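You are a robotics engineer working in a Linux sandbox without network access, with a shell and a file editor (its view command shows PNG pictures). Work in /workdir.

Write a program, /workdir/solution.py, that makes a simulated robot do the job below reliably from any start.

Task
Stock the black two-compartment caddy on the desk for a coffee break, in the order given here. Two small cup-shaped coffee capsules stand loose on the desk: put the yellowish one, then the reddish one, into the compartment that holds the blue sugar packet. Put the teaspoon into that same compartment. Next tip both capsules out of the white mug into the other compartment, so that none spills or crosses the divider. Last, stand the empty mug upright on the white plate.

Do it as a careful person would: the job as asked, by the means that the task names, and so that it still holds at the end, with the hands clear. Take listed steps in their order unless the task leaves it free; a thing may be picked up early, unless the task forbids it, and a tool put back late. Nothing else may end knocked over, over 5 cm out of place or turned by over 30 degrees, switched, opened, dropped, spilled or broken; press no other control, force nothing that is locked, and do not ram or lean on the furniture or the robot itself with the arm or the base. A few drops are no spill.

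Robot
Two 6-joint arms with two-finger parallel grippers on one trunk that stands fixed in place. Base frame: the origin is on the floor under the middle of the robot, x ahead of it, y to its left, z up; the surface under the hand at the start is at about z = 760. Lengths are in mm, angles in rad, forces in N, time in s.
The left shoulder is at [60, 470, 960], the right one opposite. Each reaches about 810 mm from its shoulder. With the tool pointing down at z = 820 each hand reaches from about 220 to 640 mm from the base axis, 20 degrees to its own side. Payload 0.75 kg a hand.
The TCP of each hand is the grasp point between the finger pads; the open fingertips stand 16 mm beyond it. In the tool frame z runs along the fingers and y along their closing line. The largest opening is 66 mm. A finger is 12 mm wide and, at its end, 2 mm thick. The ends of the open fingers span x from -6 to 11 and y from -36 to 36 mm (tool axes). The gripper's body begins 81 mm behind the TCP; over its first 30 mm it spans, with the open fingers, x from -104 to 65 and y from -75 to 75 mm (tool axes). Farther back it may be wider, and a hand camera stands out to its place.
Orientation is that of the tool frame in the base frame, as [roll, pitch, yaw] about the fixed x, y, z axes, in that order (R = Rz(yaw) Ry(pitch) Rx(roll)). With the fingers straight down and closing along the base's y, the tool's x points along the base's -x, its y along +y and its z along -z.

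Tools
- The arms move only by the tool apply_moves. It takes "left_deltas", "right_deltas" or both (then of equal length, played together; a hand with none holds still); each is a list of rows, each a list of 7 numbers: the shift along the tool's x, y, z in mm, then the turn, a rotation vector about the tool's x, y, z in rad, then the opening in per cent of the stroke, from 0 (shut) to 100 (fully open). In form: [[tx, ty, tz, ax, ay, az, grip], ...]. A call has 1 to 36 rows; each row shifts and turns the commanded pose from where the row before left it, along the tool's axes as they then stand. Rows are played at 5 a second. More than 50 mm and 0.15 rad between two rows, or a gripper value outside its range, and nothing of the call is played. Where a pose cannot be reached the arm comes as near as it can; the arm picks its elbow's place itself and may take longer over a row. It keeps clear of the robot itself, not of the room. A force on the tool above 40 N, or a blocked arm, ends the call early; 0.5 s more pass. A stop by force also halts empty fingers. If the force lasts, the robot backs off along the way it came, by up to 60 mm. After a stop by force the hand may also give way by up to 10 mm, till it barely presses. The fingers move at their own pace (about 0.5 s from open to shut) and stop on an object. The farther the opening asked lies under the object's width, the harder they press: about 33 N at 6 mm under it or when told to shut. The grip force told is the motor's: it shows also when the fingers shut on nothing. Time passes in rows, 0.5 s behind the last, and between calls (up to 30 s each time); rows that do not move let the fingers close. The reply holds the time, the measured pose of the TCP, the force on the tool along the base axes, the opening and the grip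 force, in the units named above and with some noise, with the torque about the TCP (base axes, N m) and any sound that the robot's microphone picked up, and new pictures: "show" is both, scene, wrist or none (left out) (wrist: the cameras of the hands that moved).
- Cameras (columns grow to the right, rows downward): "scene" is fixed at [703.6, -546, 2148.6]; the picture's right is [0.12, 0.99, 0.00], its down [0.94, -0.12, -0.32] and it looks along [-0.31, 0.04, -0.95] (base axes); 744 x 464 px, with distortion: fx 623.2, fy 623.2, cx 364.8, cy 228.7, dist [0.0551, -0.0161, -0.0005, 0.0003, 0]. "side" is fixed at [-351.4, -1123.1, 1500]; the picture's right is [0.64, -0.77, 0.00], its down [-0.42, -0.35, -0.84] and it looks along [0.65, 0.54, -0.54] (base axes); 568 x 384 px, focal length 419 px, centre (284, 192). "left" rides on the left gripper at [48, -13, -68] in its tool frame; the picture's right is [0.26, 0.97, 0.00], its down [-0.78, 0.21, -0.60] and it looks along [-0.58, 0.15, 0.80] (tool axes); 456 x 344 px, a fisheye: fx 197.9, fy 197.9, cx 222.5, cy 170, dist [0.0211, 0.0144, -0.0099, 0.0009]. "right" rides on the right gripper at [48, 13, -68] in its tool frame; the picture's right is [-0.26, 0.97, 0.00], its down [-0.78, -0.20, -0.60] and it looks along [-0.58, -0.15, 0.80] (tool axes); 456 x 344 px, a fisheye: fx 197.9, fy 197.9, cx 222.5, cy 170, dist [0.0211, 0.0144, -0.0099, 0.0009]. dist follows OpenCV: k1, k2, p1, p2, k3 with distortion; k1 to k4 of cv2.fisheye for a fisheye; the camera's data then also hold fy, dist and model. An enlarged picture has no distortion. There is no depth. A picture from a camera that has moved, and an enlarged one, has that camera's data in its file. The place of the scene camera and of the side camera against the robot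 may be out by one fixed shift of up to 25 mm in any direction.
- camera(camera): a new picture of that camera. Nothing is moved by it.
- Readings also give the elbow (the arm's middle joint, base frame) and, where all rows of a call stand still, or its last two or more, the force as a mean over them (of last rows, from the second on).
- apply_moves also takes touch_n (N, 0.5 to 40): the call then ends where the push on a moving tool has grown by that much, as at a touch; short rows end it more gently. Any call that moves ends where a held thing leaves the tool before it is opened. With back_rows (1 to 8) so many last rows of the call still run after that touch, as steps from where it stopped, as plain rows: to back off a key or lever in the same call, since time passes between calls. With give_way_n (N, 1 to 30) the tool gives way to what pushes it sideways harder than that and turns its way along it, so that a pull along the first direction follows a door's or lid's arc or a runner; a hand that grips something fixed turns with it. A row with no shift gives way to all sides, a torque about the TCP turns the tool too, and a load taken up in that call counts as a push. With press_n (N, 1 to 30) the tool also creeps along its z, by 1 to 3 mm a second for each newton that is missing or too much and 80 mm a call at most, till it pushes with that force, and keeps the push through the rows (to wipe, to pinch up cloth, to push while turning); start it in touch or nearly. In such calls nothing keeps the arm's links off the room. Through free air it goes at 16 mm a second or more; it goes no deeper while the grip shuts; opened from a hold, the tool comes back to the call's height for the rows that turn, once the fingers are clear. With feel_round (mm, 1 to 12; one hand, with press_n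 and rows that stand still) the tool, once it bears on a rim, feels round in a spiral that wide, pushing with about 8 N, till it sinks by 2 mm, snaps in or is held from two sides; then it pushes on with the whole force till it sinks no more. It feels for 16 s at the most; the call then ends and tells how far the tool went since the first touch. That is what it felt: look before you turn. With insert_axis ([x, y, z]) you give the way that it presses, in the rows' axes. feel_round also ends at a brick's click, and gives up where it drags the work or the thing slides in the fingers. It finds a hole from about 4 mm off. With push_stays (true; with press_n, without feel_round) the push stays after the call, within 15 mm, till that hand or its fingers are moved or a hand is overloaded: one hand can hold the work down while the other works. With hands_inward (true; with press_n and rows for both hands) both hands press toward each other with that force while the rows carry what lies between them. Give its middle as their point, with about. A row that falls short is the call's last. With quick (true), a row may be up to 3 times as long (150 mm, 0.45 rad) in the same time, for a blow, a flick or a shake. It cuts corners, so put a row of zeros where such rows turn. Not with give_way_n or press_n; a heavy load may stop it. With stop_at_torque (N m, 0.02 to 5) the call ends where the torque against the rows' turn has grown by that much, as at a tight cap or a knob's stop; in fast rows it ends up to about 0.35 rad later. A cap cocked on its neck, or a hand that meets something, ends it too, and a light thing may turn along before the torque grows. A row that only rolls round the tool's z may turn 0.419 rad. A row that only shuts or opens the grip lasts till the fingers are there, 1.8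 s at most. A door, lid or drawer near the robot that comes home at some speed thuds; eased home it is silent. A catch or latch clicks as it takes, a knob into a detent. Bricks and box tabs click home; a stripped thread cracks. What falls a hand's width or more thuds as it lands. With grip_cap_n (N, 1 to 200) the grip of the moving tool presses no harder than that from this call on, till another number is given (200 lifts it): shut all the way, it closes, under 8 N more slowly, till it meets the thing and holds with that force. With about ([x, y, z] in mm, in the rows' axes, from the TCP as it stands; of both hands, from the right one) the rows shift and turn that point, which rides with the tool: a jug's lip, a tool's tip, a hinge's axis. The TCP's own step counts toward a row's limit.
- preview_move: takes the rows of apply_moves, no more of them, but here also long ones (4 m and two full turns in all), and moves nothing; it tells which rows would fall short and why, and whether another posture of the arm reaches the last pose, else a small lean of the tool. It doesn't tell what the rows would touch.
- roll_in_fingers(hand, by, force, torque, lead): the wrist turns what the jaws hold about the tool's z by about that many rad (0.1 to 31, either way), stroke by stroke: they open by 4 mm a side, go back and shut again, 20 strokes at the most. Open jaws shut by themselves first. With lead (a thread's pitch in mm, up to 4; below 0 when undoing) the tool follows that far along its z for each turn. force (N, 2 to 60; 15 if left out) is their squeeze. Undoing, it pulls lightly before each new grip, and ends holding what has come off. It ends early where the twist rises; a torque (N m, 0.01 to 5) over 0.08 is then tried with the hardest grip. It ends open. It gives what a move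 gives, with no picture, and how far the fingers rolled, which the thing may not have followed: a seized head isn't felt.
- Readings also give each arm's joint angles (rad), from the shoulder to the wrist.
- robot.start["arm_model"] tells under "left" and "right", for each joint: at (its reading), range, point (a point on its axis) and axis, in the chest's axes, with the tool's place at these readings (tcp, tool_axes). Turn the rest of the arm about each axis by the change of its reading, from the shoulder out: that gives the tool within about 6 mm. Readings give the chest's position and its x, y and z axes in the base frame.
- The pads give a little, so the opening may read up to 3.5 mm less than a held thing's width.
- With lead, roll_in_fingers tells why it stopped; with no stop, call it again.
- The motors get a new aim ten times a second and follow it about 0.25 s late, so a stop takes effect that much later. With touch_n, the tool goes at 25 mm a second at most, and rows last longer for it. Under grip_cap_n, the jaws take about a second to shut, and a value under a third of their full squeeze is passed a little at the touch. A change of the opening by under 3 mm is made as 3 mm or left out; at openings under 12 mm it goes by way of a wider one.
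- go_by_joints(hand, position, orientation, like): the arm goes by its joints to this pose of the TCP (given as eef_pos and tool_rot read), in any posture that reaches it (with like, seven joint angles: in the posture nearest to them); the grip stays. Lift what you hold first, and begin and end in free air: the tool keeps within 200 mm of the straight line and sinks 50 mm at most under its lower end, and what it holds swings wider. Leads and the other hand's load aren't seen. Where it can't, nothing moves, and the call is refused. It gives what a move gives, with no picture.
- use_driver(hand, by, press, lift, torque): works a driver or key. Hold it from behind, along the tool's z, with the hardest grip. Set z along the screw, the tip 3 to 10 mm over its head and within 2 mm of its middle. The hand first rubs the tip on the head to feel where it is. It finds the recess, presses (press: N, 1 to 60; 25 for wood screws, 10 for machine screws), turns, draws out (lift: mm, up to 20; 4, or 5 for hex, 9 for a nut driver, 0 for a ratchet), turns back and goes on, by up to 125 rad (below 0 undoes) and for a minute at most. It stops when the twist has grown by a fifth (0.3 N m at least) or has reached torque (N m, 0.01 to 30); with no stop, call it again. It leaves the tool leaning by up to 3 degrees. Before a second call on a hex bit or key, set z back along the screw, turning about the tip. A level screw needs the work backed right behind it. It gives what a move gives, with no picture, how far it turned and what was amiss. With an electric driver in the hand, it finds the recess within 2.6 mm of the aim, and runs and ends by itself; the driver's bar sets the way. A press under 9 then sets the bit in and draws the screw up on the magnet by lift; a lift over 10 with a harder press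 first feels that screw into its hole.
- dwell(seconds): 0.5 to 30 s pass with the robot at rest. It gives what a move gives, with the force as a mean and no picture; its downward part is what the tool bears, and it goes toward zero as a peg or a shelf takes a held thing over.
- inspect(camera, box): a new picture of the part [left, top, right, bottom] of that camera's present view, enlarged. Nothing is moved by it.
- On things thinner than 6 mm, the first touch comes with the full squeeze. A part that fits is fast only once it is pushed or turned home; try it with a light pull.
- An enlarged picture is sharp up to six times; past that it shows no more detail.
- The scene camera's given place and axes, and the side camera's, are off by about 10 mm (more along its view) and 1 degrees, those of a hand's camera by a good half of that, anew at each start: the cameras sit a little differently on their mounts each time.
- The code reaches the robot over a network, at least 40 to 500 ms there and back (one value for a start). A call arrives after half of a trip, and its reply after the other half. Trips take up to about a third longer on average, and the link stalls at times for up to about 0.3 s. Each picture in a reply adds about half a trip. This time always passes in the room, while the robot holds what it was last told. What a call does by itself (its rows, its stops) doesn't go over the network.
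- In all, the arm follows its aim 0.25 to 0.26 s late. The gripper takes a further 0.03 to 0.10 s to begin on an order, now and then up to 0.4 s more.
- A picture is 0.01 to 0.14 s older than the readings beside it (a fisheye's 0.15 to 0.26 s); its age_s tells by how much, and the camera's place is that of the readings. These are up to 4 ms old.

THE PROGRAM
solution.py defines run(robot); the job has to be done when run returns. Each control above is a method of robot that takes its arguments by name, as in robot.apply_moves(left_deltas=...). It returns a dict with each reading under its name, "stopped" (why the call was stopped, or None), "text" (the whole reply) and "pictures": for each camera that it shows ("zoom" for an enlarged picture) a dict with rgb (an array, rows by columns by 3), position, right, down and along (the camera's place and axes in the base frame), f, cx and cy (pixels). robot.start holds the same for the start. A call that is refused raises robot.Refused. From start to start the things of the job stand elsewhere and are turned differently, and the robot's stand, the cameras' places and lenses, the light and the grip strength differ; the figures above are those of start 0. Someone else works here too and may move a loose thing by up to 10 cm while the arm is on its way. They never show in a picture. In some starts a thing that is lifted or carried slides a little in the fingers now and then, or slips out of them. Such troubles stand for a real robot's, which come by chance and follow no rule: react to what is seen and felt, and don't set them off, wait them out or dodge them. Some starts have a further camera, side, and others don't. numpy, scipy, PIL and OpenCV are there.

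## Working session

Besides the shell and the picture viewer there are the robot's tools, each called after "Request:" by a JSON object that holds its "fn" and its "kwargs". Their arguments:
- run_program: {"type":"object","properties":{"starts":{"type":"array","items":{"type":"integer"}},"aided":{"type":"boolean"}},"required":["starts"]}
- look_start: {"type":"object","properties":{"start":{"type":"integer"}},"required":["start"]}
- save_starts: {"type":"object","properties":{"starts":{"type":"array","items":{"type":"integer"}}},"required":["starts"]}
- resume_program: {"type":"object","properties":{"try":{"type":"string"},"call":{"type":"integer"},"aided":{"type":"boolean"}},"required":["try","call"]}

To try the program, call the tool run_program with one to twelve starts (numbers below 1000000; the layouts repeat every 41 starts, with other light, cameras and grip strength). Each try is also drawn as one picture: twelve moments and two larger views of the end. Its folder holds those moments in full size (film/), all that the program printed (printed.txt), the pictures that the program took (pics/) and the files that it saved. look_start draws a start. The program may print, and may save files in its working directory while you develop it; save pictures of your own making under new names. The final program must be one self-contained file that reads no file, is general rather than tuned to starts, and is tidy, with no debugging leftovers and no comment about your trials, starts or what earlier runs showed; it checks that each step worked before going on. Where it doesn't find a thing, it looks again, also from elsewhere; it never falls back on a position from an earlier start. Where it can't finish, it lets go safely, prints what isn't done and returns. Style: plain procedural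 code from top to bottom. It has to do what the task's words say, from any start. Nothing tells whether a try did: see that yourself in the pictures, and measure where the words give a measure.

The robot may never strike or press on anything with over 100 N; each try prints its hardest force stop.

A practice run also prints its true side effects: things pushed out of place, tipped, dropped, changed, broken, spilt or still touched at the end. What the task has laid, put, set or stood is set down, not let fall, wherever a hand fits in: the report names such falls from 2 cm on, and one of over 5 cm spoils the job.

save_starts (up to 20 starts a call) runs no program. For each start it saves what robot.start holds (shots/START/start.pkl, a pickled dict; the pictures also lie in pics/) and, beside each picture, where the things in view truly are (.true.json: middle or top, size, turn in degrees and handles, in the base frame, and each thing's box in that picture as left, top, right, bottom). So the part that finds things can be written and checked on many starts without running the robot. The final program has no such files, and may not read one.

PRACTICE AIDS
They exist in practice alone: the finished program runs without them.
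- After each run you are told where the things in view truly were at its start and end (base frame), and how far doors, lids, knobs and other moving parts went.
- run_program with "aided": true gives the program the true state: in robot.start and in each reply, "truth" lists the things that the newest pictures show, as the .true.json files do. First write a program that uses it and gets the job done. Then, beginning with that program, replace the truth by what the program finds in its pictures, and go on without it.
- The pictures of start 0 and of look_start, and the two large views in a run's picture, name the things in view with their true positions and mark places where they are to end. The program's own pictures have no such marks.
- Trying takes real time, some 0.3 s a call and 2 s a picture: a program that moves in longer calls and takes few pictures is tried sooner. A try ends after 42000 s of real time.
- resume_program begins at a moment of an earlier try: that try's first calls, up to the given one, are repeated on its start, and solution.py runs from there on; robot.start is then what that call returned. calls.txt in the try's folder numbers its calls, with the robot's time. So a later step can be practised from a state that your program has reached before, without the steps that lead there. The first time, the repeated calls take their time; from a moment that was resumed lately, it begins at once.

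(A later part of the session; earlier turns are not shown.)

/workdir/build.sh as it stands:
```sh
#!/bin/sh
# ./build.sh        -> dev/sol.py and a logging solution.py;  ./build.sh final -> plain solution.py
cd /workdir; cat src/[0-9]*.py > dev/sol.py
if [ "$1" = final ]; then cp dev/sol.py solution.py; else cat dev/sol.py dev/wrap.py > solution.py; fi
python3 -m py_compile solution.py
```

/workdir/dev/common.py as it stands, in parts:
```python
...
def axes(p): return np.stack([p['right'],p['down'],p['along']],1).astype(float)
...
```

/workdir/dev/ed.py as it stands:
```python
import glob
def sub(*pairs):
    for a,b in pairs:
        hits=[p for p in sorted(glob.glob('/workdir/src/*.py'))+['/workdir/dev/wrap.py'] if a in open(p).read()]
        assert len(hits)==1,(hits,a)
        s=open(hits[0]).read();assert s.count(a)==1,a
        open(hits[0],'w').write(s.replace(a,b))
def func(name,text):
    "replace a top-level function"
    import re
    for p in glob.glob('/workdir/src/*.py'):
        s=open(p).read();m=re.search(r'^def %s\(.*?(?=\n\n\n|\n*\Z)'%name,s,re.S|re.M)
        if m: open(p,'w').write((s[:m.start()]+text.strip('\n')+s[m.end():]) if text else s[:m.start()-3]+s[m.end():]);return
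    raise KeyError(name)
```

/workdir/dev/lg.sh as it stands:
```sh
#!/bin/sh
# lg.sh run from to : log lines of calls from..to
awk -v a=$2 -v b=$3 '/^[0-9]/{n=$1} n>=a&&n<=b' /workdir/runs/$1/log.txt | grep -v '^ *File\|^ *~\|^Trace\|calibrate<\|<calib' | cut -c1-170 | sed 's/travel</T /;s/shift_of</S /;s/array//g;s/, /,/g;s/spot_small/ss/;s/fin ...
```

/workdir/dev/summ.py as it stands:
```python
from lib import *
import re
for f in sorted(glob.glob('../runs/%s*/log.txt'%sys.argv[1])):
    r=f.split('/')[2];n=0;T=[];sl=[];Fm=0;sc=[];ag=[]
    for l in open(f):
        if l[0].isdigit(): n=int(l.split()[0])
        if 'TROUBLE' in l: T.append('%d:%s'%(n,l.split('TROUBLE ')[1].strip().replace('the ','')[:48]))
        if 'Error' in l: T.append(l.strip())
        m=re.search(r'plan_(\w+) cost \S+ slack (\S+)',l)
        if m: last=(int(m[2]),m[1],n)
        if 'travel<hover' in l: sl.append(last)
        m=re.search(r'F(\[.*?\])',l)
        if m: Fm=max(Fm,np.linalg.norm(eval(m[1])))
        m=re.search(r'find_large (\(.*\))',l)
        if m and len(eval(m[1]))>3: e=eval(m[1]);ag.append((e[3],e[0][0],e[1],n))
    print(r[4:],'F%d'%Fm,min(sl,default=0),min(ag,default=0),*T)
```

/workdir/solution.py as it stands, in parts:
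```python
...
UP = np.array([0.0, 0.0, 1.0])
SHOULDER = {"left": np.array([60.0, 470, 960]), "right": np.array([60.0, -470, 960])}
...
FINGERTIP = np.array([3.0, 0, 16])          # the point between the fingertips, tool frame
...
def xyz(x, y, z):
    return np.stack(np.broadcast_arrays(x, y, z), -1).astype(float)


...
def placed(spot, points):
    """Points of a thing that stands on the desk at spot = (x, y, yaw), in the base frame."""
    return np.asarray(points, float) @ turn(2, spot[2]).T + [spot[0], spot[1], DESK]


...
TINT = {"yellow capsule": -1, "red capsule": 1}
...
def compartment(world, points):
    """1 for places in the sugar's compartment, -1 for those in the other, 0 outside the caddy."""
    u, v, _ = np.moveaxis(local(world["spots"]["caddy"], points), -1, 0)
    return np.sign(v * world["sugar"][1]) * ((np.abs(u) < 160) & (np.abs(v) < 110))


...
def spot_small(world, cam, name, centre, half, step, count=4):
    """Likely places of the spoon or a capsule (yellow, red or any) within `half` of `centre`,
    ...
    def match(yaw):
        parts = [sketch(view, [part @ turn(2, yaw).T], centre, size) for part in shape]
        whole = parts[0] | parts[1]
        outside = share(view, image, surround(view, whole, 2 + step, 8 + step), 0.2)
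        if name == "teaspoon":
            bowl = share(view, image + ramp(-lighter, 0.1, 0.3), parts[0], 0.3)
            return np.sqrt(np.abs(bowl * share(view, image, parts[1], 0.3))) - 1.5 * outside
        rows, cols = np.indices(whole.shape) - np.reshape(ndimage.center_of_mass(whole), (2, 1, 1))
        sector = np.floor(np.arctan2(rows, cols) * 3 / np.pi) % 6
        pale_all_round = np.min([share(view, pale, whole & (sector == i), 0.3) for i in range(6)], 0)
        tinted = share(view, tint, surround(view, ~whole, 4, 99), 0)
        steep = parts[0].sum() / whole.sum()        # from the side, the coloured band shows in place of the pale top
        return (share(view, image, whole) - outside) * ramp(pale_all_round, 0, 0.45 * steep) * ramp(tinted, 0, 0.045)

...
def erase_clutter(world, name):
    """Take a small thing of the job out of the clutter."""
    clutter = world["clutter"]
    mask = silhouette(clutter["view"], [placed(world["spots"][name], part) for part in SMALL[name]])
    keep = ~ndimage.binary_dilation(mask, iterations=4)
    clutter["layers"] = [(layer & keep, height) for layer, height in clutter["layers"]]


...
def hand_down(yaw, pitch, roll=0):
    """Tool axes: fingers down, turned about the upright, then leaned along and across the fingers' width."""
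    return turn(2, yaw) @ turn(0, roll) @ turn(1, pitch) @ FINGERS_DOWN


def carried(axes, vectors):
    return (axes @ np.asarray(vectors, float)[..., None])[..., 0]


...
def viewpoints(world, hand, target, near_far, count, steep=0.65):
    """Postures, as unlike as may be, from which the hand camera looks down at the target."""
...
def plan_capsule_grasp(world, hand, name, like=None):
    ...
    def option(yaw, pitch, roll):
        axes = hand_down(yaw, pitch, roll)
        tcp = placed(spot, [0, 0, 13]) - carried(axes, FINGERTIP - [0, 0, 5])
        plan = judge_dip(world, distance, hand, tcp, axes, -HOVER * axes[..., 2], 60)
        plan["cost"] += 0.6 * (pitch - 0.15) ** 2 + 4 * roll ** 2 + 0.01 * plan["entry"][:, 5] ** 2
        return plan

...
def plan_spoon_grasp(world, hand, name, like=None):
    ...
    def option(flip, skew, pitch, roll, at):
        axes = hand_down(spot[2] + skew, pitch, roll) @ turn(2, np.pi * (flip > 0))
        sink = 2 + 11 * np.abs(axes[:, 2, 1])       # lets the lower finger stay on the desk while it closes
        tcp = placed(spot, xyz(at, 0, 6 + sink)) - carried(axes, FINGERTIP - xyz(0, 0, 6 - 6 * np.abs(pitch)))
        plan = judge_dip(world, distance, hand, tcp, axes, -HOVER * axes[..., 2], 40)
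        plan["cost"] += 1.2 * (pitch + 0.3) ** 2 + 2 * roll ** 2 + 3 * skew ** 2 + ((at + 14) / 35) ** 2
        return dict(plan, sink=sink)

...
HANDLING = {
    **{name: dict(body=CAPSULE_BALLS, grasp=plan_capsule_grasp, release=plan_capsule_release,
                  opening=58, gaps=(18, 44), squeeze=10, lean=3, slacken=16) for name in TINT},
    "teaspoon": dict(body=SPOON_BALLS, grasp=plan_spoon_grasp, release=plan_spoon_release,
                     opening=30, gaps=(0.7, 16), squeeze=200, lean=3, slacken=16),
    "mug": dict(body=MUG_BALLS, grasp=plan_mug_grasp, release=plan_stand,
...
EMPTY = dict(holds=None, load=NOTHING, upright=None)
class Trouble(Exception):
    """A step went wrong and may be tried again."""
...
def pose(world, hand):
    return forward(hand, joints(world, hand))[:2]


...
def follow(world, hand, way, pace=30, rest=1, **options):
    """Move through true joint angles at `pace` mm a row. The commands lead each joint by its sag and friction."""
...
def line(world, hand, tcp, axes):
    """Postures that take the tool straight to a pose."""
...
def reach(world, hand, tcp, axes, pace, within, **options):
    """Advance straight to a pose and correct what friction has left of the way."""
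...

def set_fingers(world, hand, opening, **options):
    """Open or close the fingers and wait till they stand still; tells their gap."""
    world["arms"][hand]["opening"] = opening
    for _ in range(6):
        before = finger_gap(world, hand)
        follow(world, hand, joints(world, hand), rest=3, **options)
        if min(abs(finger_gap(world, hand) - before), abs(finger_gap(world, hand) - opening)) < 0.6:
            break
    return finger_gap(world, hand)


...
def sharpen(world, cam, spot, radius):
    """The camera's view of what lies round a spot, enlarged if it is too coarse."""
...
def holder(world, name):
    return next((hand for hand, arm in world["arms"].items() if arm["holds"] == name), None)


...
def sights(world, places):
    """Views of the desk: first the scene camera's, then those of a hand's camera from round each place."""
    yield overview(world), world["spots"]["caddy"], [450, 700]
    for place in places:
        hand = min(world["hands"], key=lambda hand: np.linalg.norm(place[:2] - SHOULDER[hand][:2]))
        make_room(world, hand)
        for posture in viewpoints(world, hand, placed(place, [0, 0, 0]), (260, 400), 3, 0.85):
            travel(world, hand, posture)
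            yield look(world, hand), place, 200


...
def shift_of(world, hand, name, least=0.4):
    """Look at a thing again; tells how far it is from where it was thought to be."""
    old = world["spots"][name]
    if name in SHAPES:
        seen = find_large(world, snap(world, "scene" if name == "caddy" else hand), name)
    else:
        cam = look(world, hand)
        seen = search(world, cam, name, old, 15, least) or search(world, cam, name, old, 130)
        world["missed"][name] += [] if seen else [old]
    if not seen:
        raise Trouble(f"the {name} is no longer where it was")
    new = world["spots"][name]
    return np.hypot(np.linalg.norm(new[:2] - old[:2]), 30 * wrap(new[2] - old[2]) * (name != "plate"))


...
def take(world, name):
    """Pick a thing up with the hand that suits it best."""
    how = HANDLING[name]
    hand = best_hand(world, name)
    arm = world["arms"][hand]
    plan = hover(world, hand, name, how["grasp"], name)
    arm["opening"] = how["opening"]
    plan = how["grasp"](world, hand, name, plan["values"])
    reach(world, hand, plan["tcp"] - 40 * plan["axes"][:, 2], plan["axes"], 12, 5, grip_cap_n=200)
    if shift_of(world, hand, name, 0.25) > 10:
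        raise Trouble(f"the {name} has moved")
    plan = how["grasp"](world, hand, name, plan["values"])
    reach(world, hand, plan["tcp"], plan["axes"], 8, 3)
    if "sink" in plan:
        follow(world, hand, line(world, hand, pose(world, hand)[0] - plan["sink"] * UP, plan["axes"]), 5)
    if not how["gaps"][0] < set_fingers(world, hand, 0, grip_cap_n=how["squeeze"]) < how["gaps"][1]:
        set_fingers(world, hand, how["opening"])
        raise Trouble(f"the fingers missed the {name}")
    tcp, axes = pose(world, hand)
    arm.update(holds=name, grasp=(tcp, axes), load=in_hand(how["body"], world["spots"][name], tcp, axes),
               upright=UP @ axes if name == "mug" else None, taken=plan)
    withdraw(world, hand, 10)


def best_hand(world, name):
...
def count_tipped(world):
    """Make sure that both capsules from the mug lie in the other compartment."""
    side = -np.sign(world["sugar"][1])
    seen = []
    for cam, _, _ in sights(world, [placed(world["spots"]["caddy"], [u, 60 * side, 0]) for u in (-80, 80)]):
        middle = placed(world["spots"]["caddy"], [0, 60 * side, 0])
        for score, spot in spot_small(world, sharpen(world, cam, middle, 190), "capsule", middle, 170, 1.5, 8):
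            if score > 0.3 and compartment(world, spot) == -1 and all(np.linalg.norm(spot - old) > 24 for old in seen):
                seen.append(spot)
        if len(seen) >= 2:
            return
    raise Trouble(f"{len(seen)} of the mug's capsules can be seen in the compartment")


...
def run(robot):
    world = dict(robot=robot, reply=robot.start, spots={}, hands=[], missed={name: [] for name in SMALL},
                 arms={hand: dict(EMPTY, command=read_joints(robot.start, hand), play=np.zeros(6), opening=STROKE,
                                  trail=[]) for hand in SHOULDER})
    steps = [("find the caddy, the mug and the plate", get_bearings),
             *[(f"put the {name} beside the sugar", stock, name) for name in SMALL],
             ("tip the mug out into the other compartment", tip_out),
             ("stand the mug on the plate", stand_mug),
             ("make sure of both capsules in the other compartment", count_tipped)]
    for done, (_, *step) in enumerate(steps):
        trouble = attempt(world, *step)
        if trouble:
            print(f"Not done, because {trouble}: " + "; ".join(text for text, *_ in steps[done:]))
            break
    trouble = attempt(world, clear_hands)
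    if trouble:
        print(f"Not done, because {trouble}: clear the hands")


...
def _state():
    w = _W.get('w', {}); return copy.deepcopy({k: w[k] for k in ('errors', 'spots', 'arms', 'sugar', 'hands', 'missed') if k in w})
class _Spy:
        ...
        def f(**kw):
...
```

View /workdir/pics/t.png

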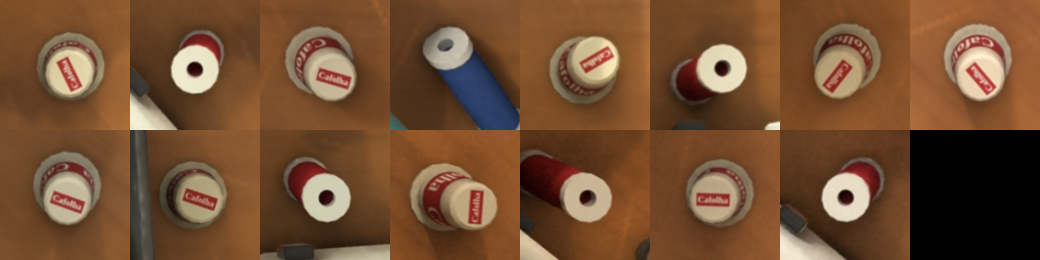

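```bash
cd /workdir; dev/lg.sh 014_start45 72 106 | grep 'ss red r\|TROUB' | cut -c1-70; cd dev && python3 - <<'E'
from ed import *
func('search','''
def search(world, cam, name, centre, half, least):
    """Bring the place of a small thing up to date; tells whether the camera sees it within `half` of `centre`.
    Look-alikes count for less: what was seen beside the thing itself, and what a close look did not bear out."""
    found, doubted = [], world["doubted"][name]
    for score, spot in spot_small(world, cam, name, centre, half, 2.5):
        if score > 0.6 * max([least] + [best for best, _ in found]):
            score, spot = spot_small(world, sharpen(world, cam, spot, 110), name, spot, 15, 1.0)[0]
            found.append((score - 0.3 * any(np.linalg.norm(spot[:2] - old[:2]) < 15 for old in doubted), spot))
    found.sort(key=lambda f: -f[0])
    if not found or found[0][0] < least:
        return False
    world["spots"][name] = best = found[0][1]
    doubted += [spot for _, spot in found[1:] if np.linalg.norm(spot[:2] - best[:2]) > 30]
    erase_clutter(world, name)
    return True
''')
sub(('''or search(world, cam, name, old, 130)
        world["missed"][name] +=''','''or search(world, cam, name, old, 130, 0.7)
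        world["doubted"][name] +='''),('missed={name','doubted={name'),("'hands', 'missed')","'hands', 'doubted')"),
('''    if "sink" in plan:
        follow(world, hand, line(world, hand, pose(world, hand)[0] - plan["sink"] * UP, plan["axes"]), 5)
''','''    if name == "teaspoon":
        touch_down(world, hand, plan["tcp"], plan["axes"])
'''),
('''        sink = 2 + 11 * np.abs(axes[:, 2, 1])       # lets the lower finger stay on the desk while it closes
        tcp = placed(spot, xyz(at, 0, 6 + sink)) - carried(axes, FINGERTIP - xyz(0, 0, 6 - 6 * np.abs(pitch)))
''','''        tcp = placed(spot, xyz(at, 0, 2 + np.abs(axes[:, 2]) @ [5, 15, 0])) - carried(axes, FINGERTIP)
'''),('return dict(plan, sink=sink)','return plan'),('+ 2 * roll ** 2 + 3 * skew','+ 3 * roll ** 2 + 3 * skew'),
('def set_fingers(','''def touch_down(world, hand, tcp, axes):
    """Lower the hand from a pose till it rests lightly on the desk; a slanting one a little harder,
    so that the lower finger stays down while it closes."""
    lag, wanted = 0, 3 + 10 * abs(axes[2, 1])
    for _ in range(5):
        goal = np.r_[tcp[:2], pose(world, hand)[0][2] - (wanted - lag + 2)]
        follow(world, hand, line(world, hand, goal, axes), 5)
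        lag = max(lag + pose(world, hand)[0][2] - goal[2], 0)
        if lag > wanted:
            break


def set_fingers('''),
('''        for posture in viewpoints(world, hand, placed(place, [0, 0, 0]), (260, 400), 3, 0.85):''',
'''        steep = 0.97 if compartment(world, place) else 0.85
        for posture in viewpoints(world, hand, placed(place, [0, 0, 0]), (240, 380), 3, steep):'''),
('for u in (-80, 80)]','for u in (-100, 100)]'),
)
E
cd ..; ./build.sh; cat > dev/inject.py <<'E'

# practice only: lay each capsule on its side once after the first pick
_take = take; _done = set()
def take(world, name):
    if name in TINT and name not in _done:
        _done.add(name); hand = best_hand(world, name); arm = world['arms'][hand]
        d = world['spots'][name][:2] - SHOULDER[hand][:2]; yaw = np.arctan2(d[1], d[0])
        how = HANDLING[name]; old = how['grasp']
        how['grasp'] = lambda w, h, n, like=None: old(w, h, n, np.array([yaw, 0.5, 0]))
        try: _take(world, name)
        finally: how['grasp'] = old
        hand = holder(world, name)
        p = placed(world['spots'][name], [0, 0, 0]); R = hand_down(yaw, -0.95)
        reach(world, hand, p + 70 * UP, R, 12, 5); reach(world, hand, p + 30 * UP, R, 8, 4)
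        set_fingers(world, hand, 66); world['arms'][hand].update(EMPTY)
        raise Trouble('laid on its side for practice')
    _take(world, name)
E
cat dev/inject.py >> solution.py
```

```text
 ss red r 2.5 []
 ss red r 2.5 [(0.35,115,244)]
 ss red r 1.0 [(0.37,115,242)]
 TROUBLE the red capsule is no longer where it was
 TROUBLE the hand cant get at the red capsule
 ss red r 2.5 []
 ss red r 2.5 [(0.35,118,239)]
 ss red r 1.0 [(0.36,116,237)]
 TROUBLE the red capsule is no longer where it was
 ss red r 2.5 [(0.39,114,239),(0.28,144,212),(0.26,84,315)]
 ss red r 1.0 [(0.46,112,238)]
 ss red r 2.5 [(0.46,106,252)]
 ss red r 1.0 [(0.46,105,252)]
 ss red r 2.5 [(0.75,88,258)]
 ss red r 1.0 [(0.64,87,258)]
 ss red r 2.5 []
 ss red r 2.5 []
 TROUBLE the red capsule is no longer where it was
```

Request:
{"fn": "run_program", "kwargs": {"starts": [58,65,87], "aided": true}}

```text
start 58: the program ran to its end; ended at 277 s after 129 calls; force stops 0; side effects: none; picture: runs/015_start58/film.png
truly, at the start (base frame, mm): coffee capsule middle [557.0, -495.0, 773.0], turned 113.0 degrees; caddy top [548.0, -661.0, 764.0], turned 141.0 degrees; coffee capsule middle [650.0, -497.0, 773.0], turned 70.0 degrees; teaspoon middle [742.0, -357.0, 767.0], turned 57.0 degrees; coffee mug middle [251.0, -780.0, 807.0], turned 141.0 degrees; caddy top [475.0, -753.0, 764.0], turned 141.0 degrees; coffee capsule middle [278.0, -802.0, 780.0], turned 141.0 degrees; coffee capsule middle [252.0, -781.0, 780.0], turned 141.0 degrees; used plate middle [351.0, -957.0, 770.0], turned 144.0 degrees
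truly, at the end (base frame, mm): coffee capsule middle [485.0, -630.0, 777.0], turned -88.0 degrees; caddy top [548.0, -661.0, 764.0], turned 141.0 degrees; coffee capsule middle [446.0, -581.0, 777.0], turned -24.0 degrees; teaspoon middle [506.0, -597.0, 771.0], turned -39.0 degrees; coffee mug middle [349.0, -936.0, 814.0], turned 101.0 degrees; caddy top [475.0, -753.0, 764.0], turned 141.0 degrees; coffee capsule middle [385.0, -641.0, 777.0], turned -166.0 degrees; coffee capsule middle [355.0, -699.0, 777.0], turned 9.0 degrees; used plate middle [351.0, -957.0, 770.0], turned 144.0 degrees
truly, parts that move: handwheel turns from 0 (shut) to 360 (open) degrees: -0 at the start, -0 to -0 on the way, -0 at the end; charger contact 3 slides from 0 (shut) to 4 (open) mm: -0 at the start, -0 to -0 on the way, -0 at the end; charger contact 4 slides from 0 (shut) to 4 (open) mm: -0 at the start, -0 to -0 on the way, -0 at the end; letter scale tare button slides from 0 (shut) to 2 (open) mm: -0 at the start, -0 to -0 on the way, -0 at the end; charger contact 1 slides from 0 (shut) to 4 (open) mm: -0 at the start, -0 to -0 on the way, -0 at the end; charger contact 2 slides from 0 (shut) to 4 (open) mm: -0 at the start, -0 to -0 on the way, -0 at the end; sewing machine switch turns from 0 (shut) to 20 (open) degrees: -0 at the start, -0 to -0 on the way, -0 at the end; sewing speed dial turns from 0 (shut) to 70 (open) degrees: 0 at the start, 0 to 0 on the way, 0 at the end

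start 65: the program ran to its end; ended at 747 s after 305 calls; force stops 1, the hardest at 52 N; side effects: caddy was pushed out of place; picture: runs/015_start65/film.png
truly, at the start (base frame, mm): coffee capsule middle [330.0, -306.0, 773.0], turned 32.0 degrees; caddy top [448.0, -484.0, 764.0], turned 175.0 degrees; coffee capsule middle [387.0, -313.0, 773.0], turned 142.0 degrees; teaspoon middle [409.0, -178.0, 767.0], turned -56.0 degrees; coffee mug middle [266.0, -748.0, 807.0], turned 175.0 degrees; caddy top [438.0, -601.0, 764.0], turned 175.0 degrees; coffee capsule middle [301.0, -751.0, 780.0], turned 175.0 degrees; coffee capsule middle [267.0, -748.0, 780.0], turned 175.0 degrees; used plate middle [447.0, -805.0, 770.0], turned 4.0 degrees; sharpener crank middle [420.0, 469.0, 801.0], turned to 0.0 degrees (shut 0.0, open 360.0); shavings drawer middle [411.0, 524.0, 780.0], slid to 0.0 (shut 0.0, open 60.0); blunt pencil middle [423.0, 393.0, 763.0], turned 176.0 degrees; blunt pencil middle [421.0, 368.0, 763.0], turned 174.0 degrees; stitch selector middle [599.0, -308.0, 965.0], turned to 0.0 degrees (shut 0.0, open 70.0)
truly, at the end (base frame, mm): coffee capsule middle [407.0, -435.0, 777.0], turned -50.0 degrees; caddy top [464.0, -432.0, 764.0], turned 171.0 degrees; coffee capsule middle [339.0, -420.0, 777.0], turned 160.0 degrees; teaspoon middle [381.0, -396.0, 771.0], turned -10.0 degrees; coffee mug middle [425.0, -798.0, 814.0], turned 171.0 degrees; caddy top [445.0, -548.0, 764.0], turned 171.0 degrees; coffee capsule middle [568.0, -542.0, 777.0], turned -138.0 degrees; used plate middle [447.0, -805.0, 770.0], turned 4.0 degrees; sharpener crank middle [420.0, 469.0, 801.0], turned to 0.0 degrees (shut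 0.0, open 360.0); shavings drawer middle [411.0, 524.0, 780.0], slid to 0.0 (shut 0.0, open 60.0); blunt pencil middle [423.0, 393.0, 763.0], turned 176.0 degrees; blunt pencil middle [421.0, 368.0, 763.0], turned 174.0 degrees
truly, parts that move: sharpener crank turns from 0 (shut) to 360 (open) degrees: 0 at the start, 0 to 0 on the way, 0 at the end; shavings drawer slides from 0 (shut) to 60 (open) mm: 0 at the start, 0 to 0 on the way, 0 at the end; stitch selector turns from 0 (shut) to 70 (open) degrees: 0 at the start, 0 to 0 on the way, 0 at the end; handwheel turns from 0 (shut) to 360 (open) degrees: -0 at the start, -0 to -0 on the way, -0 at the end; winder spindle turns from 0 (shut) to 360 (open) degrees: 0 at the start, 0 to 0 on the way, 0 at the end; charger contact 1 slides from 0 (shut) to 4 (open) mm: -0 at the start, -0 to -0 on the way, -0 at the end; charger contact 2 slides from 0 (shut) to 4 (open) mm: -0 at the start, -0 to -0 on the way, -0 at the end; charger contact 3 slides from 0 (shut) to 4 (open) mm: -0 at the start, -0 to -0 on the way, -0 at the end
Not done, because 1 of the mug's capsules can be seen in the compartment: make sure of both capsules in the other compartment

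start 87: the program ran to its end; ended at 647 s after 354 calls; force stops 0; side effects: none; picture: runs/015_start87/film.png
truly, at the start (base frame, mm): coffee capsule middle [363.0, -173.0, 773.0], turned 7.0 degrees; caddy top [438.0, -454.0, 764.0], turned -180.0 degrees; coffee capsule middle [331.0, -297.0, 773.0], turned 116.0 degrees; teaspoon middle [454.0, -133.0, 767.0], turned 114.0 degrees; coffee mug middle [282.0, -734.0, 807.0], turned -180.0 degrees; caddy top [439.0, -571.0, 764.0], turned -180.0 degrees; coffee capsule middle [317.0, -734.0, 780.0], turned -180.0 degrees; coffee capsule middle [283.0, -734.0, 780.0], turned -180.0 degrees; used plate middle [441.0, -832.0, 770.0], turned -180.0 degrees; sharpener crank middle [320.0, 493.0, 801.0], turned to 0.0 degrees (shut 0.0, open 360.0); shavings drawer middle [306.0, 546.0, 780.0], slid to 0.0 (shut 0.0, open 60.0); stitch selector middle [572.0, -264.0, 965.0], turned to 0.0 degrees (shut 0.0, open 70.0); blunt pencil middle [331.0, 417.0, 763.0], turned -179.0 degrees; blunt pencil middle [331.0, 392.0, 763.0], turned 180.0 degrees; winder spindle middle [646.0, -261.0, 1033.0], turned to 0.0 degrees (shut 0.0, open 360.0); handwheel middle [647.0, -333.0, 975.0], turned to -0.0 degrees (shut 0.0, open 360.0)
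truly, at the end (base frame, mm): coffee capsule middle [369.0, -178.0, 773.0], turned -60.0 degrees; caddy top [438.0, -454.0, 764.0], turned -180.0 degrees; coffee capsule middle [331.0, -297.0, 773.0], turned 116.0 degrees; teaspoon middle [454.0, -133.0, 767.0], turned 114.0 degrees; coffee mug middle [282.0, -734.0, 807.0], turned -180.0 degrees; caddy top [439.0, -571.0, 764.0], turned -180.0 degrees; coffee capsule middle [317.0, -734.0, 780.0], turned -180.0 degrees; coffee capsule middle [283.0, -734.0, 780.0], turned -180.0 degrees; used plate middle [421.0, -815.0, 770.0], turned -177.0 degrees; sharpener crank middle [320.0, 493.0, 801.0], turned to 0.0 degrees (shut 0.0, open 360.0); shavings drawer middle [306.0, 546.0, 780.0], slid to 0.0 (shut 0.0, open 60.0); blunt pencil middle [331.0, 417.0, 763.0], turned -179.0 degrees; blunt pencil middle [331.0, 392.0, 763.0], turned 180.0 degrees
truly, parts that move: sharpener crank turns from 0 (shut) to 360 (open) degrees: 0 at the start, 0 to 0 on the way, 0 at the end; shavings drawer slides from 0 (shut) to 60 (open) mm: 0 at the start, 0 to 0 on the way, 0 at the end; stitch selector turns from 0 (shut) to 70 (open) degrees: 0 at the start, 0 to 0 on the way, 0 at the end; winder spindle turns from 0 (shut) to 360 (open) degrees: 0 at the start, 0 to 0 on the way, 0 at the end; handwheel turns from 0 (shut) to 360 (open) degrees: -0 at the start, -0 to -0 on the way, -0 at the end; charger contact 1 slides from 0 (shut) to 4 (open) mm: -0 at the start, -0 to -0 on the way, -0 at the end; charger contact 2 slides from 0 (shut) to 4 (open) mm: -0 at the start, -0 to -0 on the way, -0 at the end; sewing speed dial turns from 0 (shut) to 70 (open) degrees: 0 at the start, 0 to 0 on the way, 0 at the end
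Not done, because the yellow capsule is not to be seen: put the yellow capsule beside the sugar; put the red capsule beside the sugar; put the teaspoon beside the sugar; tip the mug out into the other compartment; stand the mug on the plate; make sure of both capsules in the other compartment
```

```bash
cd /workdir/dev && python3 summ.py 015
```

```text
start58 F28 (7, 'spoon_release', 82) (0.75, 'r', 'plate', 113) 19:hand can't get at yellow capsule 25:yellow capsule is no longer where it was 50:hand can't get at red capsule
start65 F25 (-4, 'capsule_grasp', 40) (0.79, 'r', 'mug', 100) 18:hand can't get at yellow capsule 42:stopped in row 20 (right hand): force on tool pa 69:teaspoon has moved 140:1 of mug's capsules can be seen in compartment 164:1 of mug's capsules can be seen in compartment 187:1 of mug's capsules can be seen in compartment 210:1 of mug's capsules can be seen in compartment 233:1 of mug's capsules can be seen in compartment 257:1 of mug's capsules can be seen in compartment 281:1 of mug's capsules can be seen in compartment 304:1 of mug's capsules can be seen in compartment
start87 F28 (8, 'capsule_grasp', 138) (0.92, 's', 'caddy', 1) 35:laid on its side for practice 82:yellow capsule is not to be seen 97:yellow capsule is no longer where it was 149:fingers missed yellow capsule 198:yellow capsule is not to be seen 248:yellow capsule is not to be seen 301:yellow capsule is not to be seen 353:yellow capsule is not to be seen
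```

```bash
cd /workdir && cat build.sh && wc -l src/*.py && ls dev runs | head -120
```

```text
#!/bin/sh
# ./build.sh        -> dev/sol.py and a logging solution.py;  ./build.sh final -> plain solution.py
cd /workdir; cat src/[0-9]*.py > dev/sol.py
if [ "$1" = final ]; then cp dev/sol.py solution.py; else cat dev/sol.py dev/wrap.py > solution.py; fi
python3 -m py_compile solution.py
  118 src/10_base.py
  389 src/20_vision.py
  111 src/25_small.py
  185 src/30_plan.py
  168 src/32_grasp.py
  160 src/35_move.py
  323 src/40_task.py
 1454 total
dev:
common.py
ed.py
f1.py
f2.py
f3.py
f4.py
f5.py
f6.py
f7.py
f8.py
f9.py
fitm.py
fr.py
grid.py
inject.py
kin.py
lay.py
lay2.py
lg.sh
lib.py
meas.py
meas2.py
mk_worlds.py
mk_zooms.py
mont.py
p2.py
p3.py
p4.py
p5.py
p6.py
pnp.py
sfm.py
sol.py
summ.py
t_cal.py
t_clut.py
t_plan.py
t_scene.py
t_small.py
tile.py
v1.py
v2.py
v3.py
wrap.py

runs:
004_start9
005_start0
005_start15
005_start21
006_start13
007_start13
008_start13
009_start13
010_start2
010_start7
011_start2
012_start45
012_start50
012_start55
012_start61
012_start72
013_start45
013_start50
014_start44
014_start45
014_start55
014_start57
014_start58
014_start61
014_start72
014_start73
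015_start58
015_start65
015_start87
```

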